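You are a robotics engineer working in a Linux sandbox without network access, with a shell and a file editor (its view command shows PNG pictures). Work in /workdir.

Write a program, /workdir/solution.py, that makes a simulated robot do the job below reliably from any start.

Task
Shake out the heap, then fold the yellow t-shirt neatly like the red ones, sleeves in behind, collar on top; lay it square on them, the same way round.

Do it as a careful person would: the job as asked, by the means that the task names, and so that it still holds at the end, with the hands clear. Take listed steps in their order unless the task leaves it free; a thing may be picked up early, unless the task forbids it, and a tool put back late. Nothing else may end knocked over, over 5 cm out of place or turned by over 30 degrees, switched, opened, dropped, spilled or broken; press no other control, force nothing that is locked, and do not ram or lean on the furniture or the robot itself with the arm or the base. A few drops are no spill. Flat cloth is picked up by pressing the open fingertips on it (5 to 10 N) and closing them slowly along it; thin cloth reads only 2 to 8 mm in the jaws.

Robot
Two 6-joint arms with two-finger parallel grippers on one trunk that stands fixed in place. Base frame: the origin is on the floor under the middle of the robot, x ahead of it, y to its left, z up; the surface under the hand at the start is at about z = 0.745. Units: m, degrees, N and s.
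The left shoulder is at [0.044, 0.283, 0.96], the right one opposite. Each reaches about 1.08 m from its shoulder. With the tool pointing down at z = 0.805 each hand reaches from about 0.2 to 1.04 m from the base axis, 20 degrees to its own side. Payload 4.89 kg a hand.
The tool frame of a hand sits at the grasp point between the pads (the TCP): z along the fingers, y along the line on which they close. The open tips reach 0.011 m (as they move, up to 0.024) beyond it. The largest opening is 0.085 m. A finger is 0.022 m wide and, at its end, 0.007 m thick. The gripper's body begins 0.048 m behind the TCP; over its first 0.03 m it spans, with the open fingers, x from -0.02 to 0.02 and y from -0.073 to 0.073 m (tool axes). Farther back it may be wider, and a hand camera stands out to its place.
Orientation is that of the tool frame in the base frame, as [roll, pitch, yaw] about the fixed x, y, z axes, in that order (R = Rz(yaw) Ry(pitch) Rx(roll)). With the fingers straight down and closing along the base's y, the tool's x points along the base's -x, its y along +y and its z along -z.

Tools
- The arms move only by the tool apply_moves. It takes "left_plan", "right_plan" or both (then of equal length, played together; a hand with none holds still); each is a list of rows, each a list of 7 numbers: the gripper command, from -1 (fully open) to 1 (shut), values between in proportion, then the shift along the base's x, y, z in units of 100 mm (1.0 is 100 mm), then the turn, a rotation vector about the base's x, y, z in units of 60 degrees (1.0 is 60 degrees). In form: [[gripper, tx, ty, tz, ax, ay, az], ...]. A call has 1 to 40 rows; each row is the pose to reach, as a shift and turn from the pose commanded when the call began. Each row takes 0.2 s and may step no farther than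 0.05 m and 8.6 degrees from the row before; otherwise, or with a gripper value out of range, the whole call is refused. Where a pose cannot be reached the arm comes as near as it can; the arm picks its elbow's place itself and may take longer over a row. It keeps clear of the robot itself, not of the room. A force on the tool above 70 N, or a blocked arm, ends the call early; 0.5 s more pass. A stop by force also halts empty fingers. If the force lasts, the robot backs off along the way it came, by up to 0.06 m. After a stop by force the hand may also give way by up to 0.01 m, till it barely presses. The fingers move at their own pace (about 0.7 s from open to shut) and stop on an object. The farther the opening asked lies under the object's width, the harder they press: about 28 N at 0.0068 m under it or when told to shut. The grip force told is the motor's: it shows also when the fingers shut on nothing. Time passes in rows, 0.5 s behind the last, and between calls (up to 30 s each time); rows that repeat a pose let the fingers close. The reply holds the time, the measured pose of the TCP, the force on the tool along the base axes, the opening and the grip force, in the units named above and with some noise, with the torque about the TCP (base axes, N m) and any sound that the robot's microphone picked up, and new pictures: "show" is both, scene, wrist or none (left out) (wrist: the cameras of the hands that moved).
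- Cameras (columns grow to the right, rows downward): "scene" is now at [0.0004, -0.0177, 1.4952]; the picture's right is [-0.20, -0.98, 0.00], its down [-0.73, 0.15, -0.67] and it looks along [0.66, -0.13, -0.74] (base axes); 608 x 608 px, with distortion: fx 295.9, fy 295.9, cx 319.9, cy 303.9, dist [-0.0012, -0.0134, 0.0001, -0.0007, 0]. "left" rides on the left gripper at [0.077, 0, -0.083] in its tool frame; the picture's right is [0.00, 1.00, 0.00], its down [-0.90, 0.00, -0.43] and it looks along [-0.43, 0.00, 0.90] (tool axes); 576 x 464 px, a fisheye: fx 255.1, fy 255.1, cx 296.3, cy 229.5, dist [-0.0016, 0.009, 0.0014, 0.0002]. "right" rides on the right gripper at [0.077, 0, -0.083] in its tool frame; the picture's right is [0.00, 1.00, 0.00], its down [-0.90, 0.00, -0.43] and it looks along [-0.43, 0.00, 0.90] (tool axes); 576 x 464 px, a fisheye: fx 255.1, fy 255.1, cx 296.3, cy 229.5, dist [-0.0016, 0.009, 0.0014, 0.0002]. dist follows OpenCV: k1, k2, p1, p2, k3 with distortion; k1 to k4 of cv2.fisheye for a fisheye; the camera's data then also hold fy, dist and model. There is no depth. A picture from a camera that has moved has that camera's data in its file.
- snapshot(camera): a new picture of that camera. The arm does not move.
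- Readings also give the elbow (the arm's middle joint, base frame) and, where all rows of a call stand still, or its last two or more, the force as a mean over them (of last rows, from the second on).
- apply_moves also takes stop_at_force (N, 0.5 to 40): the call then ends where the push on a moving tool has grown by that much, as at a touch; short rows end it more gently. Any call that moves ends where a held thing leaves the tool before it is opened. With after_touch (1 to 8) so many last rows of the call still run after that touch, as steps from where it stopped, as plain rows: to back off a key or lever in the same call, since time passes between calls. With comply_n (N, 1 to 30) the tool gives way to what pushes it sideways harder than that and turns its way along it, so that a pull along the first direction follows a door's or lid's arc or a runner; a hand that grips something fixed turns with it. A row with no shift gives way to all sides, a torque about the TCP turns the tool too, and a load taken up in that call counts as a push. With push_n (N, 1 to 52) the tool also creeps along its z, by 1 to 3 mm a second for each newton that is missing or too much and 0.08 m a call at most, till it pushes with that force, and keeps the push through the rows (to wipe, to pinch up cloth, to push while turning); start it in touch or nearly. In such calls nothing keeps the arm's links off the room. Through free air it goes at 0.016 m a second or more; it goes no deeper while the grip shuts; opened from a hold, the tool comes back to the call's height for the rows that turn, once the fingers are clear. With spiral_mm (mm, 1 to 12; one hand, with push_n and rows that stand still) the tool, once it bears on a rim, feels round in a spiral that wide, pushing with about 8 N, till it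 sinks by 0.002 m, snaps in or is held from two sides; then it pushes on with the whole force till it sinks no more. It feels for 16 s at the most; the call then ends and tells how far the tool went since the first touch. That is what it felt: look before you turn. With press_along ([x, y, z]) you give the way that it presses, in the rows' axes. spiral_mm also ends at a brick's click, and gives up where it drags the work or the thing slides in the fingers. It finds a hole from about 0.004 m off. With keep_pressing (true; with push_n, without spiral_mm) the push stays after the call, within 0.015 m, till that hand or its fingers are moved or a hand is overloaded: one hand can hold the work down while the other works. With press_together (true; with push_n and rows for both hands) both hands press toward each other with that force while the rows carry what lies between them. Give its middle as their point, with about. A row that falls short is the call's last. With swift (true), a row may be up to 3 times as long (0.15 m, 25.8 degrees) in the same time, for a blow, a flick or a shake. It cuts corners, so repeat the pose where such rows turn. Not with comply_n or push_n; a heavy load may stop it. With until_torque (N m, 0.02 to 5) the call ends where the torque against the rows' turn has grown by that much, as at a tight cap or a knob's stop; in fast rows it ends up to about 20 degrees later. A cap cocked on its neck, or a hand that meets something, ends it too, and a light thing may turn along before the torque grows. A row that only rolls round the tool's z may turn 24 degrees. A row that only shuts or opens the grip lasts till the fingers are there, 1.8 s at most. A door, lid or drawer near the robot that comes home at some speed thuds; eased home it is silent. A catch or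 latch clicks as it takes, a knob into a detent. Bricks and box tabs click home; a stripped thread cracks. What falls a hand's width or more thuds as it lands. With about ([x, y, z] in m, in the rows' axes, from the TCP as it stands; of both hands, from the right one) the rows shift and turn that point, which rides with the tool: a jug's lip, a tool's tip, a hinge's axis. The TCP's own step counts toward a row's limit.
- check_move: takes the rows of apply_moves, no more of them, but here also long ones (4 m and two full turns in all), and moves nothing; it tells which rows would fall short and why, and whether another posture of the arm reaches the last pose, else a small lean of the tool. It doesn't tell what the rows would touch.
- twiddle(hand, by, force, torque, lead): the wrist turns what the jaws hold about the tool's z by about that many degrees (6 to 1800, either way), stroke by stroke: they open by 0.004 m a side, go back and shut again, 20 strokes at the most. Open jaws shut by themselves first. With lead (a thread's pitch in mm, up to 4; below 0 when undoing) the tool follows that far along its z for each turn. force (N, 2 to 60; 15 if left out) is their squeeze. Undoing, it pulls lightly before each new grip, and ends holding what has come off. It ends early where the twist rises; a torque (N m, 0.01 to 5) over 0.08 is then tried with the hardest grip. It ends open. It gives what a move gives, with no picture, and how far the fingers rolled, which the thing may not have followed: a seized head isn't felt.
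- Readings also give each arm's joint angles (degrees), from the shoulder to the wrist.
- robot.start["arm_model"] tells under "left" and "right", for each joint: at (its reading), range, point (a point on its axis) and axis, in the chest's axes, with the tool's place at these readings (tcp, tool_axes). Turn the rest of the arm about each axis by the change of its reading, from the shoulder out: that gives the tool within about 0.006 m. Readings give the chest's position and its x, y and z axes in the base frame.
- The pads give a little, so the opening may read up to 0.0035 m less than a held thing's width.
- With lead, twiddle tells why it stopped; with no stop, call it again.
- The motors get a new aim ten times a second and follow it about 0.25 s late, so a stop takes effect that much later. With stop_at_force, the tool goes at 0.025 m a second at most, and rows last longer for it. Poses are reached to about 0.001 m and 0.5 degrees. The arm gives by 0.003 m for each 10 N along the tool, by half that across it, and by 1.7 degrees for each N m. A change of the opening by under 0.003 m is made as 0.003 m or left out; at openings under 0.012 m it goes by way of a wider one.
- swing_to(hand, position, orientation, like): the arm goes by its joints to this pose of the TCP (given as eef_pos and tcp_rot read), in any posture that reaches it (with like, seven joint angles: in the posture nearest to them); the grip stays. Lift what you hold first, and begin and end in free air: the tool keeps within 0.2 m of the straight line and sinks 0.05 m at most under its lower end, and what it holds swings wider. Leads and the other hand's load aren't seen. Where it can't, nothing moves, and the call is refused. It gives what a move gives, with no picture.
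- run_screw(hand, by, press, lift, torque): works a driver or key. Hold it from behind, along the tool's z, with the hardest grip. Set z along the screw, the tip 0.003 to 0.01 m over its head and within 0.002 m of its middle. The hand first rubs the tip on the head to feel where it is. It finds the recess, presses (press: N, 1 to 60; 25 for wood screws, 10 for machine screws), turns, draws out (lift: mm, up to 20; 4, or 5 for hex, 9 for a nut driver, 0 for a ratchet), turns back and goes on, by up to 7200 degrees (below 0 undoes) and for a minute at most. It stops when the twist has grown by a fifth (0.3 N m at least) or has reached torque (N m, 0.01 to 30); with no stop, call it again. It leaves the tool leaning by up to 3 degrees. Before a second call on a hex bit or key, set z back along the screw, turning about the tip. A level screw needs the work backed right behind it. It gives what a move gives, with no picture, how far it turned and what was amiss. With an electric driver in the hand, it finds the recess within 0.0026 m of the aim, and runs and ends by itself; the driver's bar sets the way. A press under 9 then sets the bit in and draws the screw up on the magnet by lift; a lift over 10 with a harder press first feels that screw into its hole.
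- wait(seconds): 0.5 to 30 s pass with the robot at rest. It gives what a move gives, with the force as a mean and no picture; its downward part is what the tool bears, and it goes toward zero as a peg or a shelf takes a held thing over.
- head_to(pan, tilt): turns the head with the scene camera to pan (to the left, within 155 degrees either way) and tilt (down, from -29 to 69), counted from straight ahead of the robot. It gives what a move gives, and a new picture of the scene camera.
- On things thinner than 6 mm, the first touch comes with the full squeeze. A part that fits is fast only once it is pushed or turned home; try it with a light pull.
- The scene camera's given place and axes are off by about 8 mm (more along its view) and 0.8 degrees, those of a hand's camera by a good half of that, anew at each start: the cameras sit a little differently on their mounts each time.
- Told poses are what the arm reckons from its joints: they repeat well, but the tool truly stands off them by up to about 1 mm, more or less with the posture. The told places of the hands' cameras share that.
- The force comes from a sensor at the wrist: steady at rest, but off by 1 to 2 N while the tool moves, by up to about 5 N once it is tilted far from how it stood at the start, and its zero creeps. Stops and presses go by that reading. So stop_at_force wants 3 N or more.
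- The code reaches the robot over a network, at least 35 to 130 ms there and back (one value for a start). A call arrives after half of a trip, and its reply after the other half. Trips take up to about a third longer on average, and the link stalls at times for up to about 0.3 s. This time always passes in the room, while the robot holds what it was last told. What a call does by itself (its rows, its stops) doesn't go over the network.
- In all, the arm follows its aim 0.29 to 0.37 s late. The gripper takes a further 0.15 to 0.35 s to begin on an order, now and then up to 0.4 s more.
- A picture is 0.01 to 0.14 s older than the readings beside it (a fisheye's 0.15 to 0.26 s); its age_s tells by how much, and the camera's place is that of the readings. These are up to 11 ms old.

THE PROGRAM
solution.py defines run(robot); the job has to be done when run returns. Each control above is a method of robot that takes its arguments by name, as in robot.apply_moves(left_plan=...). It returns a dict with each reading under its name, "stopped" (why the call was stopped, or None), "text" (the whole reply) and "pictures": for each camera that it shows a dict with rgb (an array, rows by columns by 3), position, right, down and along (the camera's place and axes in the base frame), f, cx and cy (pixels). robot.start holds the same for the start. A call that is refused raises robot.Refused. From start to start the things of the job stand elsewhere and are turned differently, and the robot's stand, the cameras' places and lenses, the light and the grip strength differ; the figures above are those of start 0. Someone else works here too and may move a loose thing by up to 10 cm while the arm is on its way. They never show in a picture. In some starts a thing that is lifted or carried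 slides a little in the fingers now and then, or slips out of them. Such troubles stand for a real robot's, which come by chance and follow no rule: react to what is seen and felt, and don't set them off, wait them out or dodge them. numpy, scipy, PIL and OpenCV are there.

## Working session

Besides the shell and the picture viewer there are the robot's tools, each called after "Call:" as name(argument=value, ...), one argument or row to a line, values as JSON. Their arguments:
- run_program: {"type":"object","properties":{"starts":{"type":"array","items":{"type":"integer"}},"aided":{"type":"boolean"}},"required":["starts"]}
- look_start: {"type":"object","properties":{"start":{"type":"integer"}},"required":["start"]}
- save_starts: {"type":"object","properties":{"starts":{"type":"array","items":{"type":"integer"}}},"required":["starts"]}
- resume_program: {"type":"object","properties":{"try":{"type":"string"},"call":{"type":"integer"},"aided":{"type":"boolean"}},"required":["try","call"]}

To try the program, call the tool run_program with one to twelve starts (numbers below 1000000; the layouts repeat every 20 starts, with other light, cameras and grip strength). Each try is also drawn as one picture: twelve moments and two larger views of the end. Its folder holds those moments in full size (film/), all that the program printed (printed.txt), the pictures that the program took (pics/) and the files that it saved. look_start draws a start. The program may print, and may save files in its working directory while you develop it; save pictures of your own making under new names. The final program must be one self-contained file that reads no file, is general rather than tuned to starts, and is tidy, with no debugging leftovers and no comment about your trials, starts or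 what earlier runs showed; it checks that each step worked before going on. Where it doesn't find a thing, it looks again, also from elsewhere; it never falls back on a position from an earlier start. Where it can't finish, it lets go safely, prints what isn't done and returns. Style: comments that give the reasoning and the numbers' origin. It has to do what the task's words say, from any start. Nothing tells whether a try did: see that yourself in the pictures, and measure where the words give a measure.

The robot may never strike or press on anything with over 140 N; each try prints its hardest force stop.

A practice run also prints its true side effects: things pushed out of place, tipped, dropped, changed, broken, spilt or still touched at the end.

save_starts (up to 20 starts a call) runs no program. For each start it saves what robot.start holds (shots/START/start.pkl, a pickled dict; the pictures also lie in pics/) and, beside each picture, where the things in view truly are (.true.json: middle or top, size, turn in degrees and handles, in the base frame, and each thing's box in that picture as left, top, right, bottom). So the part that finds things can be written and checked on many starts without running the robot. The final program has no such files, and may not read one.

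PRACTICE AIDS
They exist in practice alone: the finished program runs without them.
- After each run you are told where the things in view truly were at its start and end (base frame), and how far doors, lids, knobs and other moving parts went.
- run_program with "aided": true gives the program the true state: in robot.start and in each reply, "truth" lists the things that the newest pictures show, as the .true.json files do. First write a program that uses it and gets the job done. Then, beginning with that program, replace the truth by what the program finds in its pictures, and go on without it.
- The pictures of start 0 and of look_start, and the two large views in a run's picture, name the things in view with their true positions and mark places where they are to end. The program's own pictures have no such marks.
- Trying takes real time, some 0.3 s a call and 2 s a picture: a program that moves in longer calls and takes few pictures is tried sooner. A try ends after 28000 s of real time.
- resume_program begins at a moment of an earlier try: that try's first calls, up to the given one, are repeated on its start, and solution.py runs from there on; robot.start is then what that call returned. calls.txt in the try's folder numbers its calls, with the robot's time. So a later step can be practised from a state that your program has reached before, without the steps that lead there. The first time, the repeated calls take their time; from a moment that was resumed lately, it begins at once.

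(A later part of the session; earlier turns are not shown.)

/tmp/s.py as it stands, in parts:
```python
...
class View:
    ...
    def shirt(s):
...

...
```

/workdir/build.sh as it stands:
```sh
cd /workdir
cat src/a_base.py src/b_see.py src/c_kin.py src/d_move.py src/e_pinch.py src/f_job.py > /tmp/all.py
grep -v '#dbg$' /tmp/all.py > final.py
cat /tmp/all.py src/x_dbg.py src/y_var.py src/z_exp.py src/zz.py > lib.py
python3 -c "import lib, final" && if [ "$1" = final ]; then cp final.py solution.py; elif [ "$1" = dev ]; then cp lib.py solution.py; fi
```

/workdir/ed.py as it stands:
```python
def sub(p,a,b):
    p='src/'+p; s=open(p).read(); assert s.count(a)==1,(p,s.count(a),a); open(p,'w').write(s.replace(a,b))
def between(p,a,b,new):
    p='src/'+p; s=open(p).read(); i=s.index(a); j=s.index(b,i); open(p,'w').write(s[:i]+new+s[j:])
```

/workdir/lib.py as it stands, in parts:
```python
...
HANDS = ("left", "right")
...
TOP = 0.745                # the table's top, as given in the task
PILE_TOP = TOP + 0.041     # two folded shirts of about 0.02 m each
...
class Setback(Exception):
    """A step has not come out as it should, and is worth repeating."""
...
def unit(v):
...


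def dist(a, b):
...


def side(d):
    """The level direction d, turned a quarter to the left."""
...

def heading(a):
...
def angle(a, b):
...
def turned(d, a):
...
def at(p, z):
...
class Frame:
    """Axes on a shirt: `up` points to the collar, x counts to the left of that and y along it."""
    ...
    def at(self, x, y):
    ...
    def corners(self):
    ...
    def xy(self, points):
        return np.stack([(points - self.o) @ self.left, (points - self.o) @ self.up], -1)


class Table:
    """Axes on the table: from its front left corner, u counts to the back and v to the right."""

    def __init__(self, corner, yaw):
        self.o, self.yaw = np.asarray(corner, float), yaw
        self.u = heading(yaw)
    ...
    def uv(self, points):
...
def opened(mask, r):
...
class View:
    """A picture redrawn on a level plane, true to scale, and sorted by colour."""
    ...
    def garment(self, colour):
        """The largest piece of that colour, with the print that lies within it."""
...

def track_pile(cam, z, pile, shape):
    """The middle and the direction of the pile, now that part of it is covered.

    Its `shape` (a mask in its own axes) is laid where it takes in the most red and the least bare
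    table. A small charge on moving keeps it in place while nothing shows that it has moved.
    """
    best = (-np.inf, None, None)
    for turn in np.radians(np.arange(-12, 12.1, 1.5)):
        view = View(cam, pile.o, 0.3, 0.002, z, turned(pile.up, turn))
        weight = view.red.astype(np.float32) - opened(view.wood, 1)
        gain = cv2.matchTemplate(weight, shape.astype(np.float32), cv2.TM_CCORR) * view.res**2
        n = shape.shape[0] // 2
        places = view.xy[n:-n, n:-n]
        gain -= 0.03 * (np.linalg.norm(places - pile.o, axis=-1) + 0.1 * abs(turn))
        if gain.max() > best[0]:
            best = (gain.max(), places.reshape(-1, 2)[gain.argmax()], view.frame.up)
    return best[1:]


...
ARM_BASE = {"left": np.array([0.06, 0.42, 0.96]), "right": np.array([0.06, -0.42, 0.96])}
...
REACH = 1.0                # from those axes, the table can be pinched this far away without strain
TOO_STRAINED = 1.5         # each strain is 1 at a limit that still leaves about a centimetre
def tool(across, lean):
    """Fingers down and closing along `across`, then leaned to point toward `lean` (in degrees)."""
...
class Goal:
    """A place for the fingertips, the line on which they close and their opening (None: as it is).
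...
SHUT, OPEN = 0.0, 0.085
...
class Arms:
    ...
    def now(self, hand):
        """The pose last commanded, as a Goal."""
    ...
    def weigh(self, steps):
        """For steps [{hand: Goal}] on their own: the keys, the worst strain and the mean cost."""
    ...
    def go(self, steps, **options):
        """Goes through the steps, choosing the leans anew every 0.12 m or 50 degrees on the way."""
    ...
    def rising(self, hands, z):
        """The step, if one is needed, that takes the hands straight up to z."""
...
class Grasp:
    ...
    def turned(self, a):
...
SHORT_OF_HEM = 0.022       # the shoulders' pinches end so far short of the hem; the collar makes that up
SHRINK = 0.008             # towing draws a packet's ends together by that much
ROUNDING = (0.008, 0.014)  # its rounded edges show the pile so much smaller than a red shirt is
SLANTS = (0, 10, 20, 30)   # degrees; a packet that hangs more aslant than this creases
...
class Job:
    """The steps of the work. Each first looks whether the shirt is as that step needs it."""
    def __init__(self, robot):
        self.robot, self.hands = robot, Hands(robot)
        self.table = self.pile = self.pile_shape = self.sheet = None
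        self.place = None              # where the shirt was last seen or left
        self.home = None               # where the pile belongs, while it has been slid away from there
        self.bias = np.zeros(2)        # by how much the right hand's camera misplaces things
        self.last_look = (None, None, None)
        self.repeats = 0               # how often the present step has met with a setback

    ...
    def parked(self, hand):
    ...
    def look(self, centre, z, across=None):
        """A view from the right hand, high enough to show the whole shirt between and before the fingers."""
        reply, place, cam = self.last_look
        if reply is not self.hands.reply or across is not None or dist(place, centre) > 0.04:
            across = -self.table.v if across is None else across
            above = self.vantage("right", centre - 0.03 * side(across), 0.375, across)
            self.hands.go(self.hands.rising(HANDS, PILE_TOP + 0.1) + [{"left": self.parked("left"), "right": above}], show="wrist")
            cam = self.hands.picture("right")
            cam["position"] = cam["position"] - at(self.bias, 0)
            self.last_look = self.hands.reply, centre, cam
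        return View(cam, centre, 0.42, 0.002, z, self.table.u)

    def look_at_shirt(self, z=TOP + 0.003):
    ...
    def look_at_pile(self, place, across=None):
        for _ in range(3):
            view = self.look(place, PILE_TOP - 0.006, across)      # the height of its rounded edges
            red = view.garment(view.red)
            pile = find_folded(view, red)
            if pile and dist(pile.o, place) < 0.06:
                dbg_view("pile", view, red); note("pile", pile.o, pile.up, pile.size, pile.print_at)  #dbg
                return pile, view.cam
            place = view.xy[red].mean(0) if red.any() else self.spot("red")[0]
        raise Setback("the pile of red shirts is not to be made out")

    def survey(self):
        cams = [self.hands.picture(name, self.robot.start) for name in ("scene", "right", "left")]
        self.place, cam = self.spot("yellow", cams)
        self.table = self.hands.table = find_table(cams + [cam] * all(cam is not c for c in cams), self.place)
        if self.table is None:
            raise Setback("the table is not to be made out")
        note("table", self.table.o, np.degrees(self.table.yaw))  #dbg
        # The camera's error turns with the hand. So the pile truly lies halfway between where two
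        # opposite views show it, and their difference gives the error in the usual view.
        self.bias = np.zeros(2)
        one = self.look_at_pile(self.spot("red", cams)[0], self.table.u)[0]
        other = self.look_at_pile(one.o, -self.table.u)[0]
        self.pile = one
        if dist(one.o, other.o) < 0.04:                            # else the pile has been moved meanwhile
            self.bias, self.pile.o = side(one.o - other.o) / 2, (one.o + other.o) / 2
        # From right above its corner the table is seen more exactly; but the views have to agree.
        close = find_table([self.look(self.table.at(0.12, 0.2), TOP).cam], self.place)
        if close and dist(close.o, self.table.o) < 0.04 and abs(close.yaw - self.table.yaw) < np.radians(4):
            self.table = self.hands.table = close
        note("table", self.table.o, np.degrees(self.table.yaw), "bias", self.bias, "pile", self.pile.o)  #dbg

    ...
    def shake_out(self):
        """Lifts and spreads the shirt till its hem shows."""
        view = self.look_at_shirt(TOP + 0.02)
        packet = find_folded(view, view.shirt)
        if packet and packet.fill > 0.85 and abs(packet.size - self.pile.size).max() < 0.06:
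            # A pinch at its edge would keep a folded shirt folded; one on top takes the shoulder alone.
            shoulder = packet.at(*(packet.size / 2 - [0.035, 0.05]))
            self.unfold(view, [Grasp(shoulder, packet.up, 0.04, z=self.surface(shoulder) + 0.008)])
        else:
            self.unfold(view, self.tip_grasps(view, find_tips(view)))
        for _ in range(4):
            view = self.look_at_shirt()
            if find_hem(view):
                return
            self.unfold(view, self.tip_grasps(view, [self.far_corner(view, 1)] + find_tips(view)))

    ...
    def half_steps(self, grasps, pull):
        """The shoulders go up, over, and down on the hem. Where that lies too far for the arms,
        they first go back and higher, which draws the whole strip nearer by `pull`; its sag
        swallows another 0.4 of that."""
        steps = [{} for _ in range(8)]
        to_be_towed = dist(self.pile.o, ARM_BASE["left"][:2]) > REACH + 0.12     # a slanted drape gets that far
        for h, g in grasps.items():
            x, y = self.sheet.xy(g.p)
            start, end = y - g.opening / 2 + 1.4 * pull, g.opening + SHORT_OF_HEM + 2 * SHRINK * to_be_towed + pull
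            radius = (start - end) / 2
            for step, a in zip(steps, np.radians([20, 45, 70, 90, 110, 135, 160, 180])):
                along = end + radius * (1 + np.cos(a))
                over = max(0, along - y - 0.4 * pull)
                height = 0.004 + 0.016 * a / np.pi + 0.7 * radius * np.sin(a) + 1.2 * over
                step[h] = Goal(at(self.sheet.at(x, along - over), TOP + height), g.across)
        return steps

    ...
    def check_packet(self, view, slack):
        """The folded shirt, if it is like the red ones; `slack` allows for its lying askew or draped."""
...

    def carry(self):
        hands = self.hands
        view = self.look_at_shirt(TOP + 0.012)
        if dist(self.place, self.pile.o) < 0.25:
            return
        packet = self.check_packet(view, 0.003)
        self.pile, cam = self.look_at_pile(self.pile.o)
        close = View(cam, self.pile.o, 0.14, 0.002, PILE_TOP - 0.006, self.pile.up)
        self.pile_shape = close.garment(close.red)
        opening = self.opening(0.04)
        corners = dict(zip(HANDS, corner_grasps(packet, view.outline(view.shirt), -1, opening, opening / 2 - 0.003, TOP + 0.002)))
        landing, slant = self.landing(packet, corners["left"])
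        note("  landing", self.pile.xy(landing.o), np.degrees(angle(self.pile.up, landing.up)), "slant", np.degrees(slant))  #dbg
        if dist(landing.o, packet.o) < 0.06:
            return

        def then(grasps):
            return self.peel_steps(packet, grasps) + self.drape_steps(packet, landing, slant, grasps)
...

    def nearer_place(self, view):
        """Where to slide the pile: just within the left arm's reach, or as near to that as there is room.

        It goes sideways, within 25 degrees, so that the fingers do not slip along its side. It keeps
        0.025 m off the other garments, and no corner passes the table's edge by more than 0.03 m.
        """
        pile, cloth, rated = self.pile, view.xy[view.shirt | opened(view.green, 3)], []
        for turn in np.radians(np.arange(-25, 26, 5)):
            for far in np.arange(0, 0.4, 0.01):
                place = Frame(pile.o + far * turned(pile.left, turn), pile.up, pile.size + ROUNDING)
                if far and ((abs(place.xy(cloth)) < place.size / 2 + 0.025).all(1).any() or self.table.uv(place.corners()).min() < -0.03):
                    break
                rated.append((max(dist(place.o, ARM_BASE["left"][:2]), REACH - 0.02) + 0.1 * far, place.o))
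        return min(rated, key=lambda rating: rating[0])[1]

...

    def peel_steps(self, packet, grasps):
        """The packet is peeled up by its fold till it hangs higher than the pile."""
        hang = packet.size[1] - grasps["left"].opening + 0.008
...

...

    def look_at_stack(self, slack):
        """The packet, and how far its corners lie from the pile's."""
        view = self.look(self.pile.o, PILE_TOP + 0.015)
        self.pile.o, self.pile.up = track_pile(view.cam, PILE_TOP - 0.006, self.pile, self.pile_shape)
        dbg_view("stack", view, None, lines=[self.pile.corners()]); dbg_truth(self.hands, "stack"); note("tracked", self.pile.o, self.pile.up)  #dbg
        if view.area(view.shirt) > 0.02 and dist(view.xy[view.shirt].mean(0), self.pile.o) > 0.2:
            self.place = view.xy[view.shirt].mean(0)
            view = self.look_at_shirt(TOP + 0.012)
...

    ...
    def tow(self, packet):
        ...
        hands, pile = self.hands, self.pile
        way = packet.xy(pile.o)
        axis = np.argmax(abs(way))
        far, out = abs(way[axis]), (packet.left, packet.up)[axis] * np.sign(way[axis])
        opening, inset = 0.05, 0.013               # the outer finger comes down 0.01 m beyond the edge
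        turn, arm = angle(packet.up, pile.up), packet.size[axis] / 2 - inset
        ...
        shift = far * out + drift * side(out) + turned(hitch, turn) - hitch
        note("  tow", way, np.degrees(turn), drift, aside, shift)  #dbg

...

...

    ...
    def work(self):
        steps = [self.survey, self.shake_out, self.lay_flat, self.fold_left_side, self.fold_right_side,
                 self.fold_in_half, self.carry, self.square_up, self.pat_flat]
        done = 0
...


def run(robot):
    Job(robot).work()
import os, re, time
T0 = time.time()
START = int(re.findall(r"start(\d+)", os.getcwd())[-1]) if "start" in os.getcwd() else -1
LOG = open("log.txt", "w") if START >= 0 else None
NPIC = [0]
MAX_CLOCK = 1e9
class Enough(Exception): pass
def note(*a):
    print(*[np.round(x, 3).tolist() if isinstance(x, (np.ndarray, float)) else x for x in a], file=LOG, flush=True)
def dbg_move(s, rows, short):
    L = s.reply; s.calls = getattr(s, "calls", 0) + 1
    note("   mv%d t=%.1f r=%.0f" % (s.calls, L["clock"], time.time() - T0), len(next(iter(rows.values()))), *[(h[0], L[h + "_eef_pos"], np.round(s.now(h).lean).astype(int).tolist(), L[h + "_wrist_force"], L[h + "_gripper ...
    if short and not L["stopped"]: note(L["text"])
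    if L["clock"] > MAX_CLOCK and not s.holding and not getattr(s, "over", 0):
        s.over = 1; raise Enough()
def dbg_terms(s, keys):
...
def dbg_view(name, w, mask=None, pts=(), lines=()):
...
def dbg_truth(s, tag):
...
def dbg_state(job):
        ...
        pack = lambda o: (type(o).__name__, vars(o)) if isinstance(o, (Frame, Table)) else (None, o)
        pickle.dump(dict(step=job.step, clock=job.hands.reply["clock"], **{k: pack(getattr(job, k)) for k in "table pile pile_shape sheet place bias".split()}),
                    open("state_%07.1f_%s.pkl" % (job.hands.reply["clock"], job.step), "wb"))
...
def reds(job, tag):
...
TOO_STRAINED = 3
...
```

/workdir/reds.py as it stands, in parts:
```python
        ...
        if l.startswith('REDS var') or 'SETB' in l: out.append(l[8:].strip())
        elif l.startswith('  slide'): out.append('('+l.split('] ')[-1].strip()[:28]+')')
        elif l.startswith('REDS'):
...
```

Call:
run_program(
  starts=[17,117,217,317,417,517,3,103,203,303,403,503],
  aided=true,
)

```text
start 17: the program ran to its end; ended at 45 s after 12 calls; force stops 0; side effects: none; picture: runs/047_start17/film.png
truly, at the start (base frame, m): yellow t-shirt middle [0.747, -0.134, 0.777], its own corners (two of the hem, then the upper outer ends) [[0.738, -0.074, 0.746], [0.774, -0.133, 0.746], [0.717, -0.237, 0.748], [0.706, -0.155, 0.746]], the middle of its top edge [0.712, -0.142, 0.804], 18% lying open; switch base leaflet middle [1.029, 0.262, 1.213], turned -90.0 degrees; folded red t-shirt middle [0.639, -0.628, 0.776], turned -92.0 degrees; folded red t-shirt middle [0.648, -0.627, 0.755], turned -94.0 degrees
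truly, at the end (base frame, m): yellow t-shirt middle [0.747, -0.134, 0.777], its own corners (two of the hem, then the upper outer ends) [[0.738, -0.074, 0.746], [0.774, -0.133, 0.746], [0.717, -0.237, 0.748], [0.706, -0.155, 0.746]], the middle of its top edge [0.712, -0.142, 0.804], 18% lying open; folded red t-shirt middle [0.617, -0.628, 0.776], turned -98.0 degrees; folded red t-shirt middle [0.626, -0.636, 0.755], turned -99.0 degrees

start 117: the program ran to its end; ended at 43 s after 12 calls; force stops 0; side effects: none; picture: runs/047_start117/film.png
truly, at the start (base frame, m): yellow t-shirt middle [0.747, -0.134, 0.777], its own corners (two of the hem, then the upper outer ends) [[0.738, -0.074, 0.746], [0.774, -0.133, 0.746], [0.717, -0.237, 0.748], [0.706, -0.155, 0.746]], the middle of its top edge [0.712, -0.142, 0.804], 18% lying open
truly, at the end (base frame, m): yellow t-shirt middle [0.747, -0.134, 0.777], its own corners (two of the hem, then the upper outer ends) [[0.738, -0.074, 0.746], [0.774, -0.133, 0.746], [0.717, -0.237, 0.748], [0.706, -0.155, 0.746]], the middle of its top edge [0.712, -0.142, 0.804], 18% lying open; folded red t-shirt middle [0.614, -0.624, 0.776], turned -95.0 degrees; folded red t-shirt middle [0.623, -0.632, 0.755], turned -94.0 degrees

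start 217: the program ran to its end; ended at 44 s after 12 calls; force stops 0; side effects: none; picture: runs/047_start217/film.png
truly, at the start (base frame, m): yellow t-shirt middle [0.747, -0.134, 0.777], its own corners (two of the hem, then the upper outer ends) [[0.738, -0.073, 0.746], [0.774, -0.133, 0.746], [0.717, -0.236, 0.748], [0.706, -0.154, 0.746]], the middle of its top edge [0.712, -0.142, 0.804], 18% lying open
truly, at the end (base frame, m): yellow t-shirt middle [0.747, -0.134, 0.777], its own corners (two of the hem, then the upper outer ends) [[0.738, -0.073, 0.746], [0.774, -0.133, 0.746], [0.717, -0.236, 0.748], [0.706, -0.154, 0.746]], the middle of its top edge [0.712, -0.142, 0.804], 18% lying open; folded red t-shirt middle [0.616, -0.615, 0.776], turned -94.0 degrees; folded red t-shirt middle [0.624, -0.619, 0.755], turned -91.0 degrees

start 317: the program ran to its end; ended at 58 s after 14 calls; force stops 0; side effects: none; picture: runs/047_start317/film.png
truly, at the start (base frame, m): yellow t-shirt middle [0.747, -0.134, 0.777], its own corners (two of the hem, then the upper outer ends) [[0.738, -0.073, 0.746], [0.774, -0.133, 0.746], [0.717, -0.236, 0.748], [0.706, -0.154, 0.746]], the middle of its top edge [0.712, -0.142, 0.804], 18% lying open
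truly, at the end (base frame, m): yellow t-shirt middle [0.747, -0.134, 0.777], its own corners (two of the hem, then the upper outer ends) [[0.738, -0.073, 0.746], [0.774, -0.133, 0.746], [0.717, -0.236, 0.748], [0.706, -0.154, 0.746]], the middle of its top edge [0.712, -0.142, 0.804], 18% lying open; folded red t-shirt middle [0.619, -0.632, 0.776], turned -95.0 degrees; folded red t-shirt middle [0.628, -0.638, 0.755], turned -97.0 degrees

start 417: the program ran to its end; ended at 57 s after 14 calls; force stops 0; side effects: none; picture: runs/047_start417/film.png
truly, at the start (base frame, m): yellow t-shirt middle [0.747, -0.134, 0.777], its own corners (two of the hem, then the upper outer ends) [[0.738, -0.073, 0.746], [0.774, -0.133, 0.746], [0.717, -0.236, 0.748], [0.706, -0.154, 0.746]], the middle of its top edge [0.712, -0.142, 0.804], 18% lying open; switch base leaflet middle [1.029, 0.262, 1.213], turned -90.0 degrees
truly, at the end (base frame, m): yellow t-shirt middle [0.747, -0.134, 0.777], its own corners (two of the hem, then the upper outer ends) [[0.738, -0.073, 0.746], [0.774, -0.133, 0.746], [0.717, -0.236, 0.748], [0.706, -0.154, 0.746]], the middle of its top edge [0.712, -0.142, 0.804], 18% lying open; folded red t-shirt middle [0.607, -0.618, 0.776], turned -93.0 degrees; folded red t-shirt middle [0.615, -0.627, 0.755], turned -93.0 degrees

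start 517: the program ran to its end; ended at 51 s after 12 calls; force stops 0; side effects: none; picture: runs/047_start517/film.png
truly, at the start (base frame, m): yellow t-shirt middle [0.747, -0.134, 0.777], its own corners (two of the hem, then the upper outer ends) [[0.738, -0.073, 0.746], [0.774, -0.133, 0.746], [0.717, -0.236, 0.748], [0.706, -0.154, 0.746]], the middle of its top edge [0.712, -0.142, 0.804], 18% lying open
truly, at the end (base frame, m): yellow t-shirt middle [0.747, -0.134, 0.777], its own corners (two of the hem, then the upper outer ends) [[0.738, -0.073, 0.746], [0.774, -0.133, 0.746], [0.717, -0.236, 0.748], [0.706, -0.154, 0.746]], the middle of its top edge [0.712, -0.142, 0.804], 18% lying open; folded red t-shirt middle [0.611, -0.61, 0.776], turned -102.0 degrees; folded red t-shirt middle [0.622, -0.618, 0.755], turned -100.0 degrees

start 3: the program ran to its end; ended at 44 s after 12 calls; force stops 0; side effects: none; picture: runs/047_start3/film.png
truly, at the start (base frame, m): yellow t-shirt middle [0.736, -0.114, 0.777], its own corners (two of the hem, then the upper outer ends) [[0.697, -0.067, 0.746], [0.759, -0.098, 0.746], [0.765, -0.216, 0.749], [0.713, -0.152, 0.746]], the middle of its top edge [0.711, -0.139, 0.804], 18% lying open
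truly, at the end (base frame, m): yellow t-shirt middle [0.736, -0.114, 0.777], its own corners (two of the hem, then the upper outer ends) [[0.697, -0.067, 0.746], [0.759, -0.098, 0.746], [0.765, -0.216, 0.749], [0.713, -0.152, 0.746]], the middle of its top edge [0.711, -0.139, 0.804], 18% lying open; folded red t-shirt middle [0.615, -0.592, 0.776], turned -69.0 degrees; folded red t-shirt middle [0.624, -0.588, 0.755], turned -69.0 degrees

start 103: the program ran to its end; ended at 43 s after 12 calls; force stops 0; side effects: none; picture: runs/047_start103/film.png
truly, at the start (base frame, m): yellow t-shirt middle [0.736, -0.114, 0.777], its own corners (two of the hem, then the upper outer ends) [[0.697, -0.067, 0.746], [0.759, -0.098, 0.746], [0.765, -0.216, 0.749], [0.713, -0.152, 0.746]], the middle of its top edge [0.711, -0.139, 0.804], 18% lying open; switch base leaflet middle [1.029, 0.312, 1.213], turned -90.0 degrees; folded red t-shirt middle [0.628, -0.582, 0.776], turned -62.0 degrees; folded red t-shirt middle [0.634, -0.573, 0.755], turned -65.0 degrees
truly, at the end (base frame, m): yellow t-shirt middle [0.736, -0.114, 0.777], its own corners (two of the hem, then the upper outer ends) [[0.697, -0.067, 0.746], [0.759, -0.098, 0.746], [0.765, -0.216, 0.749], [0.713, -0.152, 0.746]], the middle of its top edge [0.711, -0.139, 0.804], 18% lying open; folded red t-shirt middle [0.619, -0.585, 0.776], turned -67.0 degrees; folded red t-shirt middle [0.628, -0.582, 0.755], turned -69.0 degrees

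start 203: the program ran to its end; ended at 44 s after 12 calls; force stops 0; side effects: none; picture: runs/047_start203/film.png
truly, at the start (base frame, m): yellow t-shirt middle [0.736, -0.113, 0.777], its own corners (two of the hem, then the upper outer ends) [[0.697, -0.067, 0.746], [0.759, -0.098, 0.746], [0.766, -0.216, 0.749], [0.713, -0.152, 0.746]], the middle of its top edge [0.711, -0.139, 0.804], 18% lying open; folded red t-shirt middle [0.628, -0.582, 0.776], turned -62.0 degrees; folded red t-shirt middle [0.635, -0.573, 0.755], turned -64.0 degrees; switch base leaflet middle [1.029, 0.312, 1.213], turned -90.0 degrees
truly, at the end (base frame, m): yellow t-shirt middle [0.736, -0.113, 0.777], its own corners (two of the hem, then the upper outer ends) [[0.697, -0.067, 0.746], [0.759, -0.098, 0.746], [0.766, -0.216, 0.749], [0.713, -0.152, 0.746]], the middle of its top edge [0.711, -0.139, 0.804], 18% lying open; folded red t-shirt middle [0.62, -0.577, 0.776], turned -66.0 degrees; folded red t-shirt middle [0.63, -0.578, 0.755], turned -68.0 degrees

start 303: the program ran to its end; ended at 59 s after 14 calls; force stops 0; side effects: none; picture: runs/047_start303/film.png
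truly, at the start (base frame, m): yellow t-shirt middle [0.736, -0.113, 0.777], its own corners (two of the hem, then the upper outer ends) [[0.697, -0.067, 0.746], [0.759, -0.098, 0.746], [0.766, -0.216, 0.749], [0.713, -0.152, 0.746]], the middle of its top edge [0.711, -0.139, 0.804], 18% lying open; folded red t-shirt middle [0.628, -0.582, 0.776], turned -62.0 degrees; folded red t-shirt middle [0.635, -0.573, 0.755], turned -64.0 degrees; switch base leaflet middle [1.029, 0.312, 1.213], turned -90.0 degrees
truly, at the end (base frame, m): yellow t-shirt middle [0.736, -0.113, 0.777], its own corners (two of the hem, then the upper outer ends) [[0.697, -0.067, 0.746], [0.759, -0.098, 0.746], [0.766, -0.216, 0.749], [0.713, -0.152, 0.746]], the middle of its top edge [0.711, -0.139, 0.804], 18% lying open; folded red t-shirt middle [0.617, -0.587, 0.776], turned -67.0 degrees; folded red t-shirt middle [0.626, -0.584, 0.755], turned -68.0 degrees

start 403: the program ran to its end; ended at 57 s after 14 calls; force stops 0; side effects: none; picture: runs/047_start403/film.png
truly, at the start (base frame, m): yellow t-shirt middle [0.736, -0.114, 0.777], its own corners (two of the hem, then the upper outer ends) [[0.697, -0.067, 0.746], [0.759, -0.098, 0.746], [0.765, -0.216, 0.749], [0.713, -0.152, 0.746]], the middle of its top edge [0.711, -0.139, 0.804], 18% lying open; folded red t-shirt middle [0.628, -0.582, 0.776], turned -62.0 degrees; folded red t-shirt middle [0.634, -0.573, 0.755], turned -65.0 degrees
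truly, at the end (base frame, m): yellow t-shirt middle [0.736, -0.114, 0.777], its own corners (two of the hem, then the upper outer ends) [[0.697, -0.067, 0.746], [0.759, -0.098, 0.746], [0.765, -0.216, 0.749], [0.713, -0.152, 0.746]], the middle of its top edge [0.711, -0.139, 0.804], 18% lying open; folded red t-shirt middle [0.616, -0.582, 0.776], turned -69.0 degrees; folded red t-shirt middle [0.626, -0.579, 0.755], turned -70.0 degrees

start 503: the program ran to its end; ended at 54 s after 12 calls; force stops 0; side effects: none; picture: runs/047_start503/film.png
truly, at the start (base frame, m): yellow t-shirt middle [0.736, -0.114, 0.777], its own corners (two of the hem, then the upper outer ends) [[0.697, -0.067, 0.746], [0.759, -0.098, 0.746], [0.765, -0.216, 0.749], [0.713, -0.152, 0.746]], the middle of its top edge [0.711, -0.139, 0.804], 18% lying open
truly, at the end (base frame, m): yellow t-shirt middle [0.736, -0.114, 0.777], its own corners (two of the hem, then the upper outer ends) [[0.697, -0.067, 0.746], [0.759, -0.098, 0.746], [0.765, -0.216, 0.749], [0.713, -0.152, 0.746]], the middle of its top edge [0.711, -0.139, 0.804], 18% lying open; folded red t-shirt middle [0.606, -0.577, 0.776], turned -71.0 degrees; folded red t-shirt middle [0.613, -0.566, 0.755], turned -71.0 degrees
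```

```bash
cd /workdir && python3 reds.py 047
```

```text
3 (0.002, 0, 0.015) (0.0 0.0 {}) | err [0 4] shear [-2  8] turn 0,2 (0.0 0.0 {}) | err [-14  -8] shear [-3  5] turn -7,-4
103 (0.002, 12, 0.015) (0.0 12.0 {}) | err [ 3 -1] shear [-1  5] turn 0,2 (0.0 12.0 {}) | err [-7 -3] shear [-3  6] turn -5,-4
203 (0.002, 25, 0.015) (0.0 25.0 {}) | err [ 3 -7] shear [-1  7] turn 3,3 (0.0 25.0 {}) | err [-9  6] shear [-3 10] turn -4,-4
303 (0.002, 0, 0.007) (0.0 0.0 {}) | err [-2  2] shear [-2  7] turn 1,2 (0.0 0.0 {}) | err [-11  -5] shear [-2  6] turn -5,-4
403 (0.002, 25, 0.007) (0.0 25.0 {}) | err [ 7 -4] shear [-1  5] turn 0,2 (0.0 25.0 {}) | err [-11   2] shear [-4  6] turn -7,-5
503 (0.002, 40, 0.015) (0.036 40.0 {}) | err [  3 -11] shear [-5 13] turn 2,5 (0.004 40.0 {}) | err [-21   5] shear [-1 -2] turn -9,-6
17 (0.002, 0, 0.015) (0.0 0.0 {}) | err [24  2] shear [0 7] turn -1,-1 (0.0 0.0 {}) | err [-21   1] shear [0 9] turn -6,-5
117 (0.002, 12, 0.015) (0.0 12.0 {}) | err [16 -1] shear [-4  5] turn 3,6 (0.0 12.0 {}) | err [-24   4] shear [0 9] turn -3,0
217 (0.002, 25, 0.015) (0.468 25.0 {'rrack': (0.5, 1) | err [ 15 -10] shear [-7 19] turn 4,8 (0.0 25.0 {}) | err [-22  15] shear [1 6] turn -2,3
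317 (0.002, 0, 0.007) (0.0 0.0 {}) | err [27  5] shear [1 7] turn 1,1 (0.0 0.0 {}) | err [-18  -3] shear [0 8] turn -3,-3
417 (0.002, 25, 0.007) (0.5 25.0 {'rrack': (0.5, 1)}) | err [ 9 -5] shear [-5  6] turn 6,8 (0.0 25.0 {}) | err [-31   9] shear [ 1 11] turn -1,1
517 (0.002, 40, 0.015) (2.668 40.0 {'rrack': (2.7, 0) | err [ 18 -10] shear [-6 23] turn -5,-3 (0.0 40.0 {}) | err [-28  18] shear [-2 10] turn -10,-6
```

```bash
cd /workdir && python3 - <<'EOF'
from ed import sub, between
f='f_job.py'
between(f,'''    def nearer_place(self, view):''','''    def peel_steps(self, packet, grasps):''','')
sub(f,'''    def carry(self):
''','''    def fetch_pile(self):
        """Slides the pile into the left arm's reach, or as near to that as there is room.

        It goes sideways, within 20 degrees, or the fingers would slip along it. It keeps 0.025 m
        off the other garments, and no corner passes the table's edge by more than 0.04 m.
        """
        def beyond(p):
            return dist(p, ARM_BASE["left"][:2]) - REACH

        view = self.look_at_shirt(TOP + 0.012)
        self.check_packet(view, 0.003)
        pile = self.pile = self.look_at_pile(self.pile.o)[0]
        cloth, places = view.xy[view.shirt | opened(view.green, 3)], []
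        for turn in np.radians(np.arange(-20, 21, 5)):
            place = Frame(pile.o, pile.up, pile.size + ROUNDING)
            while (beyond(pile.o) > 0.05 and beyond(place.o) > -0.02 and self.table.uv(place.corners()).min() > -0.035
                   and not (abs(place.xy(cloth)) < place.size / 2 + 0.03).all(1).any()):
                place.o = place.o + 0.005 * turned(pile.left, turn)
            places.append(place.o)
        rated = [(max(beyond(to), -0.02) + 0.1 * dist(to, pile.o), to, *self.push_steps(to, 5)) for to in places if dist(to, pile.o) > 0.02]
        if rated:
            _, to, steps, strain = min(rated, key=lambda rating: rating[0] + 0.05 * rating[3])
            if strain < TOO_STRAINED:
                self.home = pile.o if self.home is None else self.home
                self.push_pile(to, steps)

    def return_pile(self):
        """Slides the pile back. Leaning by 25 degrees, the fingers pass under a packet that overhangs it."""
        for _ in range(3 * (self.home is not None)):
            self.look_after_pile()
            if dist(self.pile.o, self.home) < 0.025:       # half of what the task allows
                self.home = None
                return
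            steps, strain = self.push_steps(self.home, 25)
            if strain < TOO_STRAINED:
                self.push_pile(self.home, steps)
        if self.home is not None:
            raise Setback("the pile is not back in its place")

    def push_steps(self, to, wish):
        """How a hand best pushes the pile to that place, leaning toward it by about `wish` degrees; and the strain.

        The open fingers stand on both sides of the line through its middle, so that it cannot turn.
        They skim the table by 0.002 m, or they would ride up on the lower shirt. Along its side the
        pile follows them by only two thirds.
        """
        pile, rated = self.pile, []
        axis, inward, far = pile.toward(to)
        aside = np.clip((to - pile.o) @ side(inward), -0.4 * far, 0.4 * far) * side(inward)
        touch = pile.o - (inward + aside / far) * (pile.size[axis] / 2 + 0.005)
        end = touch + far * inward + 1.5 * aside
        path = ((touch - 0.035 * inward, 0.075), (touch - 0.035 * inward, 0), (touch, 0), (end, 0),
                (end - 0.035 * inward, 0.005), (end - 0.045 * inward, 0.075))
        for hand, k, lean in itertools.product(HANDS, (1, -1), (25, 12, 0, -12, -25, -35)):
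            if lean < 0 and k < 0:                 # the hand's camera would hang down on the pile
                continue
            # Wide open, the tips end 0.0125 m short of their goal; they are 0.022 m wide.
            low = TOP + 0.002 + heading(np.radians(abs(lean))) @ [-0.0125, 0.011]
            steps, strain, cost = self.hands.weigh([{hand: Goal(at(p, low + z), k * side(inward), OPEN, lean * inward, level=True, give=1)}
                                                    for p, z in path])
            rated.append((strain + cost + abs(lean - wish) / 40, steps, strain))
        return min(rated, key=lambda rating: rating[0])[1:]

    def push_pile(self, to, steps):
        hands = self.hands
        note("  slide", list(steps[0]), to - self.pile.o, float(hands.weigh(steps)[1]), next(iter(steps[0].values())).lean, dbg_terms(hands, steps))  #dbg
        hands.go(hands.rising(HANDS, PILE_TOP + 0.1) + [{h: steps[0].get(h) or self.parked(h) for h in HANDS}])
        hands.run(steps[1:2], step=0.03)
        self.pile.o = to
        hands.run(steps[2:], step=0.015)

    def carry(self):
''')
sub(f,'''        if dist(self.place, self.pile.o) < 0.25:
            return''','''        if dist(self.place, self.pile.o) < 0.2:
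            return''')
sub(f,'''    def look_at_stack(self, slack):
        """The packet, and how far its corners lie from the pile's."""
        view = self.look(self.pile.o, PILE_TOP + 0.015)
        self.pile.o, self.pile.up = track_pile(view.cam, PILE_TOP - 0.006, self.pile, self.pile_shape)
        dbg_view("stack", view, None, lines=[self.pile.corners()]); dbg_truth(self.hands, "stack"); note("tracked", self.pile.o, self.pile.up)  #dbg
''','''    def look_at_stack(self, slack):
        """The packet, and how far its corners lie from the pile's."""
        view = self.look_after_pile()
''')
sub(f,'''    def survey(self):
''','''    def look_after_pile(self):
        """Follows the pile, which the yellow shirt may cover by now."""
        view = self.look(self.pile.o, PILE_TOP + 0.015)
        self.pile.o, self.pile.up = track_pile(view.cam, PILE_TOP - 0.006, self.pile)
        dbg_view("stack", view, None, lines=[self.pile.corners()]); dbg_truth(self.hands, "stack"); note("tracked", self.pile.o, self.pile.up)  #dbg
        return view

    def survey(self):
''')
sub(f,'''                return pile, view.cam
''','''                close = View(view.cam, pile.o, 0.14, 0.002, PILE_TOP - 0.006, pile.up)
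                pile.shape = close.garment(close.red)
                return pile
''')
sub(f,'''        self.pile, cam = self.look_at_pile(self.pile.o)
        close = View(cam, self.pile.o, 0.14, 0.002, PILE_TOP - 0.006, self.pile.up)
        self.pile_shape = close.garment(close.red)
''','''        self.pile = self.look_at_pile(self.pile.o)
''')
sub(f,"self.look_at_pile(self.pile.o)[0]","self.look_at_pile(self.pile.o)")
sub(f,"self.table.u)[0]\n        other","self.table.u)\n        other")
sub(f,"self.look_at_pile(one.o, -self.table.u)[0]","self.look_at_pile(one.o, -self.table.u)")
sub(f,"self.table = self.pile = self.pile_shape = self.sheet = None","self.table = self.pile = self.sheet = None")
sub('b_see.py',"def track_pile(cam, z, pile, shape):","def track_pile(cam, z, pile):")
sub('b_see.py',"Its `shape` (a mask","Its shape (a mask")
sub('b_see.py',"cv2.matchTemplate(weight, shape.astype","cv2.matchTemplate(weight, pile.shape.astype")
sub('b_see.py',"n = shape.shape[0] // 2","n = len(pile.shape) // 2")
sub('a_base.py','''        return np.stack([(points - self.o) @ self.left, (points - self.o) @ self.up], -1)
''','''        return np.stack([(points - self.o) @ self.left, (points - self.o) @ self.up], -1)

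    def toward(self, p):
        """Which axis leads most nearly to p (0 for x, 1 for y), in what direction, and how far."""
        way = self.xy(p)
        axis = np.argmax(abs(way))
        return axis, (self.left, self.up)[axis] * np.sign(way[axis]), abs(way[axis])
''')
sub(f,'''        way = packet.xy(pile.o)
        axis = np.argmax(abs(way))
        far, out = abs(way[axis]), (packet.left, packet.up)[axis] * np.sign(way[axis])
''','''        axis, out, far = packet.toward(pile.o)
''')
sub(f,'note("  tow", way,','note("  tow", packet.xy(pile.o),')
sub(f,'''SHRINK = 0.008             # towing draws a packet's ends together by that much
''','')
sub(f,'''        to_be_towed = dist(self.pile.o, ARM_BASE["left"][:2]) > REACH + 0.12     # a slanted drape gets that far
''','')
sub(f," + 2 * SHRINK * to_be_towed","")
sub(f,"self.fold_in_half, self.carry, self.square_up, self.pat_flat]","self.fold_in_half, self.fetch_pile, self.carry, self.square_up, self.return_pile, self.pat_flat]")
sub(f,'''        """Lifts and spreads the shirt till its hem shows."""
''','''        """Lifts and spreads the shirt till its hem shows."""
        self.return_pile()                         # when starting over, the room is needed
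''')
sub('z_exp.py',"table pile pile_shape sheet place bias","table pile home sheet place bias")
s=open('src/zz.py').read()
s=s[:s.index('V = {')]+'''
def run(robot):
    job = Job(robot); job.step = "survey"; job.survey()
    reds(job, "start"); home = job.pile.o.copy()
    way = turned(job.pile.left, np.clip(angle(job.pile.left, unit(ARM_BASE["left"][:2] - home)), -0.35, 0.35) * (START < 100))
    to = home + {16: 0.11, 18: 0.13, 9: 0.26, 15: 0.22, 17: 0.2}.get(START % 20, 0.11) * way
    try:
        steps, strain = job.push_steps(to, 5); note("REDS var", float(strain))
        if strain > 4: return
        job.home = home; job.push_pile(to, steps)
        reds(job, "fetched")
        job.pile = job.look_at_pile(job.pile.o)
        job.return_pile(); job.pile.o = home
        reds(job, "returned")
    except Setback as e:
        note("SETBACK", e)
'''
open('src/zz.py','w').write(s)
EOF
sh build.sh dev; python3 -c "
from lib import *
i=np.array([1.,0]); print(tool(side(i),(0,0)).apply([1,0,0]))"
```

```text
[-1.  0.  0.]
```

Call:
run_program(
  starts=[16,116,18,118,9,15,17,1,2,4],
  aided=true,
)

```text
start 16: the program ran to its end; ended at 58 s after 14 calls; force stops 0; side effects: none; picture: runs/048_start16/film.png
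truly, at the start (base frame, m): yellow t-shirt middle [0.75, 0.051, 0.777], its own corners (two of the hem, then the upper outer ends) [[0.695, 0.077, 0.746], [0.764, 0.075, 0.746], [0.819, -0.03, 0.749], [0.745, 0.006, 0.746]], the middle of its top edge [0.738, 0.018, 0.804], 18% lying open; switch base leaflet middle [0.648, 0.524, 1.213], turned -45.0 degrees
truly, at the end (base frame, m): yellow t-shirt middle [0.75, 0.051, 0.777], its own corners (two of the hem, then the upper outer ends) [[0.695, 0.077, 0.746], [0.764, 0.075, 0.746], [0.819, -0.03, 0.749], [0.745, 0.006, 0.746]], the middle of its top edge [0.738, 0.018, 0.804], 18% lying open; folded red t-shirt middle [0.947, -0.345, 0.776], turned -29.0 degrees; folded red t-shirt middle [0.956, -0.329, 0.755], turned -30.0 degrees

start 116: the program ran to its end; ended at 57 s after 13 calls; force stops 0; side effects: none; picture: runs/048_start116/film.png
truly, at the start (base frame, m): yellow t-shirt middle [0.75, 0.052, 0.777], its own corners (two of the hem, then the upper outer ends) [[0.695, 0.077, 0.746], [0.764, 0.075, 0.746], [0.819, -0.03, 0.749], [0.745, 0.006, 0.746]], the middle of its top edge [0.738, 0.018, 0.804], 18% lying open; switch base leaflet middle [0.648, 0.524, 1.213], turned -45.0 degrees; folded red t-shirt middle [0.968, -0.348, 0.776], turned -26.0 degrees; folded red t-shirt middle [0.965, -0.333, 0.755], turned -28.0 degrees
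truly, at the end (base frame, m): yellow t-shirt middle [0.75, 0.052, 0.777], its own corners (two of the hem, then the upper outer ends) [[0.695, 0.077, 0.746], [0.764, 0.075, 0.746], [0.819, -0.03, 0.749], [0.745, 0.006, 0.746]], the middle of its top edge [0.738, 0.018, 0.804], 18% lying open; folded red t-shirt middle [0.945, -0.352, 0.776], turned -31.0 degrees; folded red t-shirt middle [0.953, -0.338, 0.755], turned -31.0 degrees

start 18: the program ran to its end; ended at 56 s after 13 calls; force stops 0; side effects: none; picture: runs/048_start18/film.png
truly, at the start (base frame, m): yellow t-shirt middle [0.739, 0.029, 0.777], its own corners (two of the hem, then the upper outer ends) [[0.679, 0.039, 0.746], [0.746, 0.055, 0.746], [0.826, -0.032, 0.749], [0.745, -0.016, 0.746]], the middle of its top edge [0.735, -0.007, 0.804], 18% lying open; switch base leaflet middle [0.648, 0.524, 1.213], turned -45.0 degrees
truly, at the end (base frame, m): yellow t-shirt middle [0.739, 0.029, 0.777], its own corners (two of the hem, then the upper outer ends) [[0.679, 0.039, 0.746], [0.746, 0.055, 0.746], [0.826, -0.032, 0.749], [0.745, -0.016, 0.746]], the middle of its top edge [0.735, -0.007, 0.804], 18% lying open; folded red t-shirt middle [0.915, -0.368, 0.776], turned -69.0 degrees; folded red t-shirt middle [0.925, -0.369, 0.755], turned -69.0 degrees

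start 118: the program ran to its end; ended at 56 s after 13 calls; force stops 0; side effects: none; picture: runs/048_start118/film.png
truly, at the start (base frame, m): yellow t-shirt middle [0.739, 0.029, 0.777], its own corners (two of the hem, then the upper outer ends) [[0.679, 0.039, 0.746], [0.746, 0.055, 0.746], [0.826, -0.032, 0.749], [0.745, -0.016, 0.746]], the middle of its top edge [0.735, -0.007, 0.804], 18% lying open; switch base leaflet middle [0.648, 0.524, 1.213], turned -45.0 degrees
truly, at the end (base frame, m): yellow t-shirt middle [0.739, 0.029, 0.777], its own corners (two of the hem, then the upper outer ends) [[0.679, 0.039, 0.746], [0.746, 0.055, 0.746], [0.827, -0.032, 0.749], [0.745, -0.016, 0.746]], the middle of its top edge [0.736, -0.007, 0.8], 18% lying open; folded red t-shirt middle [0.926, -0.369, 0.776], turned -65.0 degrees; folded red t-shirt middle [0.939, -0.37, 0.755], turned -66.0 degrees
truly, parts that move: white mailer left outer wall turns from 90 (shut) to 0 (open) degrees: -0 at the start, -0 to -0 on the way, -0 at the end; white mailer left wall top turns from 90 (shut) to 0 (open) degrees: 0 at the start, 0 to 0 on the way, 0 at the end

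start 9: the program ran to its end; ended at 51 s after 13 calls; force stops 0; side effects: none; picture: runs/048_start9/film.png
truly, at the start (base frame, m): yellow t-shirt middle [0.771, -0.343, 0.777], its own corners (two of the hem, then the upper outer ends) [[0.77, -0.282, 0.746], [0.799, -0.345, 0.746], [0.729, -0.441, 0.749], [0.729, -0.358, 0.746]], the middle of its top edge [0.735, -0.347, 0.804], 18% lying open
truly, at the end (base frame, m): yellow t-shirt middle [0.771, -0.343, 0.777], its own corners (two of the hem, then the upper outer ends) [[0.77, -0.282, 0.746], [0.799, -0.345, 0.746], [0.729, -0.441, 0.749], [0.729, -0.358, 0.746]], the middle of its top edge [0.735, -0.347, 0.804], 18% lying open; folded red t-shirt middle [0.692, -0.845, 0.776], turned -65.0 degrees; folded red t-shirt middle [0.702, -0.846, 0.755], turned -67.0 degrees

start 15: the program ran to its end; ended at 59 s after 13 calls; force stops 0; side effects: none; picture: runs/048_start15/film.png
truly, at the start (base frame, m): yellow t-shirt middle [0.744, -0.054, 0.777], its own corners (two of the hem, then the upper outer ends) [[0.708, -0.004, 0.746], [0.767, -0.041, 0.746], [0.763, -0.159, 0.749], [0.717, -0.091, 0.746]], the middle of its top edge [0.716, -0.077, 0.804], 18% lying open; switch base leaflet middle [1.079, 0.312, 1.213], turned -90.0 degrees
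truly, at the end (base frame, m): yellow t-shirt middle [0.744, -0.054, 0.777], its own corners (two of the hem, then the upper outer ends) [[0.708, -0.004, 0.746], [0.767, -0.041, 0.746], [0.763, -0.159, 0.749], [0.717, -0.091, 0.746]], the middle of its top edge [0.716, -0.077, 0.804], 18% lying open; folded red t-shirt middle [0.677, -0.606, 0.776], turned -109.0 degrees; folded red t-shirt middle [0.684, -0.616, 0.755], turned -110.0 degrees

start 17: the program ran to its end; ended at 56 s after 13 calls; force stops 0; side effects: none; picture: runs/048_start17/film.png
truly, at the start (base frame, m): yellow t-shirt middle [0.747, -0.134, 0.777], its own corners (two of the hem, then the upper outer ends) [[0.738, -0.074, 0.746], [0.774, -0.133, 0.746], [0.717, -0.237, 0.748], [0.706, -0.155, 0.746]], the middle of its top edge [0.712, -0.142, 0.804], 18% lying open; switch base leaflet middle [1.029, 0.262, 1.213], turned -90.0 degrees; folded red t-shirt middle [0.639, -0.628, 0.776], turned -92.0 degrees; folded red t-shirt middle [0.648, -0.627, 0.755], turned -94.0 degrees
truly, at the end (base frame, m): yellow t-shirt middle [0.747, -0.134, 0.777], its own corners (two of the hem, then the upper outer ends) [[0.738, -0.074, 0.746], [0.774, -0.133, 0.746], [0.717, -0.237, 0.748], [0.706, -0.155, 0.746]], the middle of its top edge [0.712, -0.142, 0.804], 18% lying open; folded red t-shirt middle [0.63, -0.618, 0.776], turned -98.0 degrees; folded red t-shirt middle [0.638, -0.631, 0.755], turned -99.0 degrees

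start 1: the program ran to its end; ended at 53 s after 13 calls; force stops 0; side effects: none; picture: runs/048_start1/film.png
truly, at the start (base frame, m): yellow t-shirt middle [0.79, 0.119, 0.777], its own corners (two of the hem, then the upper outer ends) [[0.768, 0.175, 0.746], [0.817, 0.126, 0.746], [0.784, 0.012, 0.749], [0.756, 0.09, 0.746]], the middle of its top edge [0.758, 0.103, 0.804], 18% lying open; switch base leaflet middle [1.079, 0.462, 1.213], turned -90.0 degrees
truly, at the end (base frame, m): yellow t-shirt middle [0.79, 0.119, 0.777], its own corners (two of the hem, then the upper outer ends) [[0.768, 0.175, 0.746], [0.817, 0.126, 0.746], [0.784, 0.012, 0.749], [0.756, 0.09, 0.746]], the middle of its top edge [0.758, 0.103, 0.804], 18% lying open; folded red t-shirt middle [0.671, -0.438, 0.776], turned -108.0 degrees; folded red t-shirt middle [0.677, -0.449, 0.755], turned -108.0 degrees

start 2: the program ran to its end; ended at 52 s after 13 calls; force stops 0; side effects: none; picture: runs/048_start2/film.png
truly, at the start (base frame, m): yellow t-shirt middle [0.743, -0.103, 0.777], its own corners (two of the hem, then the upper outer ends) [[0.712, -0.05, 0.746], [0.768, -0.091, 0.746], [0.753, -0.209, 0.749], [0.713, -0.137, 0.746]], the middle of its top edge [0.713, -0.123, 0.804], 18% lying open; switch base leaflet middle [1.029, 0.312, 1.213], turned -90.0 degrees
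truly, at the end (base frame, m): yellow t-shirt middle [0.743, -0.103, 0.777], its own corners (two of the hem, then the upper outer ends) [[0.712, -0.05, 0.746], [0.768, -0.091, 0.746], [0.753, -0.209, 0.748], [0.713, -0.137, 0.746]], the middle of its top edge [0.713, -0.123, 0.804], 18% lying open; folded red t-shirt middle [0.661, -0.52, 0.776], turned -120.0 degrees; folded red t-shirt middle [0.667, -0.523, 0.755], turned -121.0 degrees

start 4: the program ran to its end; ended at 53 s after 13 calls; force stops 0; side effects: none; picture: runs/048_start4/film.png
truly, at the start (base frame, m): yellow t-shirt middle [0.601, -0.05, 0.777], its own corners (two of the hem, then the upper outer ends) [[0.591, 0.01, 0.746], [0.628, -0.048, 0.746], [0.574, -0.153, 0.748], [0.561, -0.072, 0.746]], the middle of its top edge [0.566, -0.059, 0.804], 18% lying open; switch base leaflet middle [0.879, 0.362, 1.213], turned -90.0 degrees; folded red t-shirt middle [0.479, -0.57, 0.776], turned -114.0 degrees; folded red t-shirt middle [0.489, -0.566, 0.755], turned -117.0 degrees
truly, at the end (base frame, m): yellow t-shirt middle [0.601, -0.05, 0.777], its own corners (two of the hem, then the upper outer ends) [[0.591, 0.01, 0.746], [0.628, -0.048, 0.746], [0.574, -0.153, 0.748], [0.561, -0.072, 0.746]], the middle of its top edge [0.566, -0.059, 0.804], 18% lying open; folded red t-shirt middle [0.473, -0.557, 0.776], turned -121.0 degrees; folded red t-shirt middle [0.477, -0.564, 0.755], turned -121.0 degrees
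```

```bash
cd /workdir && sed -i "s/l.split('\] ')\[-1\].strip()\[:28\]/l[8:].strip()[:75]/" reds.py; python3 reds.py 048
```

```text
1 0.032 (['right'] [-0.012, 0.109] 0.0 [-2.908, -11.642] {}) | err [-3 14] shear [ 4 12] turn 0,1 (['right'] [0.023, -0.123] 0.0 [-5.832, -24.31] {}) | err [-3 13] shear [4 9] turn -5,-3
2 0.0 (['right'] [0.013, 0.109] 0.0 [0.0, 0.0] {}) | err [0 6] shear [3 5] turn 0,1 (['right'] [-0.018, -0.116] 0.0 [-10.969, -22.465] {}) | err [-5  9] shear [4 7] turn -4,-3
4 0.0 (['right'] [0.012, 0.109] 0.0 [-5.28, -10.776] {}) | err [ 1 14] shear [ 5 10] turn -1,1 (['right'] [-0.013, -0.126] 0.0 [-11.167, -22.368] {}) | err [-3 16] shear [ 6 11] turn -7,-4
9 0.417 (['right'] [-0.117, 0.232] 0.0 [-0.0, 0.0] {'rspan': (0.4, 0)}) | err [-4  3] shear [-3  8] turn 3,3 (['right'] [0.119, -0.227] 0.0 [11.562, -22.166] {}) | err [-8  8] shear [-4 10] turn -3,-3
15 0.0 (['right'] [-0.016, 0.219] 0.0 [-3.297, -11.538] {}) | err [-15  17] shear [ 3 13] turn 1,2 (['right'] [0.037, -0.238] 0.0 [-6.586, -24.117] {}) | err [-9 14] shear [3 9] turn -4,-3
16 1.056 (['right'] [-0.084, 0.071] 0.626 [31.161, -15.938] {'rspan': (0.4, 1), 'rrol) | err [-26  12] shear [-26  15] turn 4,4 (['right'] [0.107, -0.076] 0.0 [22.649, -10.584] {}) | err [-19   2] shear [-12  -1] turn -3,-2
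116 1.686 (['right'] [-0.098, 0.05] 0.585 [31.172, -15.916] {'rspan': (1.0, 1), 'rroll) | err [-23   8] shear [-26  13] turn 3,3 (['right'] [0.117, -0.057] 0.0 [22.426, -11.048] {}) | err [-21  -2] shear [-11   1] turn -5,-3
17 0.0 (['right'] [-0.053, 0.193] 0.0 [0.0, 0.0] {}) | err [-14   5] shear [0 7] turn -1,0 (['right'] [0.066, -0.206] 0.0 [-1.77, -24.937] {}) | err [-8 11] shear [ 1 14] turn -6,-5
18 0.806 (['right'] [-0.093, 0.091] 0.0 [15.156, -31.548] {'rspan': (0.8, 0)}) | err [-25  18] shear [-15  21] turn 1,2 (['right'] [0.114, -0.108] 0.0 [10.985, -22.457] {}) | err [-21   9] shear [-4  9] turn -6,-3
118 0.164 (['right'] [-0.058, 0.116] 0.0 [11.149, -22.376] {}) | err [-18  14] shear [-13  18] turn 4,5 (['right'] [0.074, -0.126] 0.0 [11.772, -22.055] {}) | err [-13  11] shear [-7  9] turn -2,0
```

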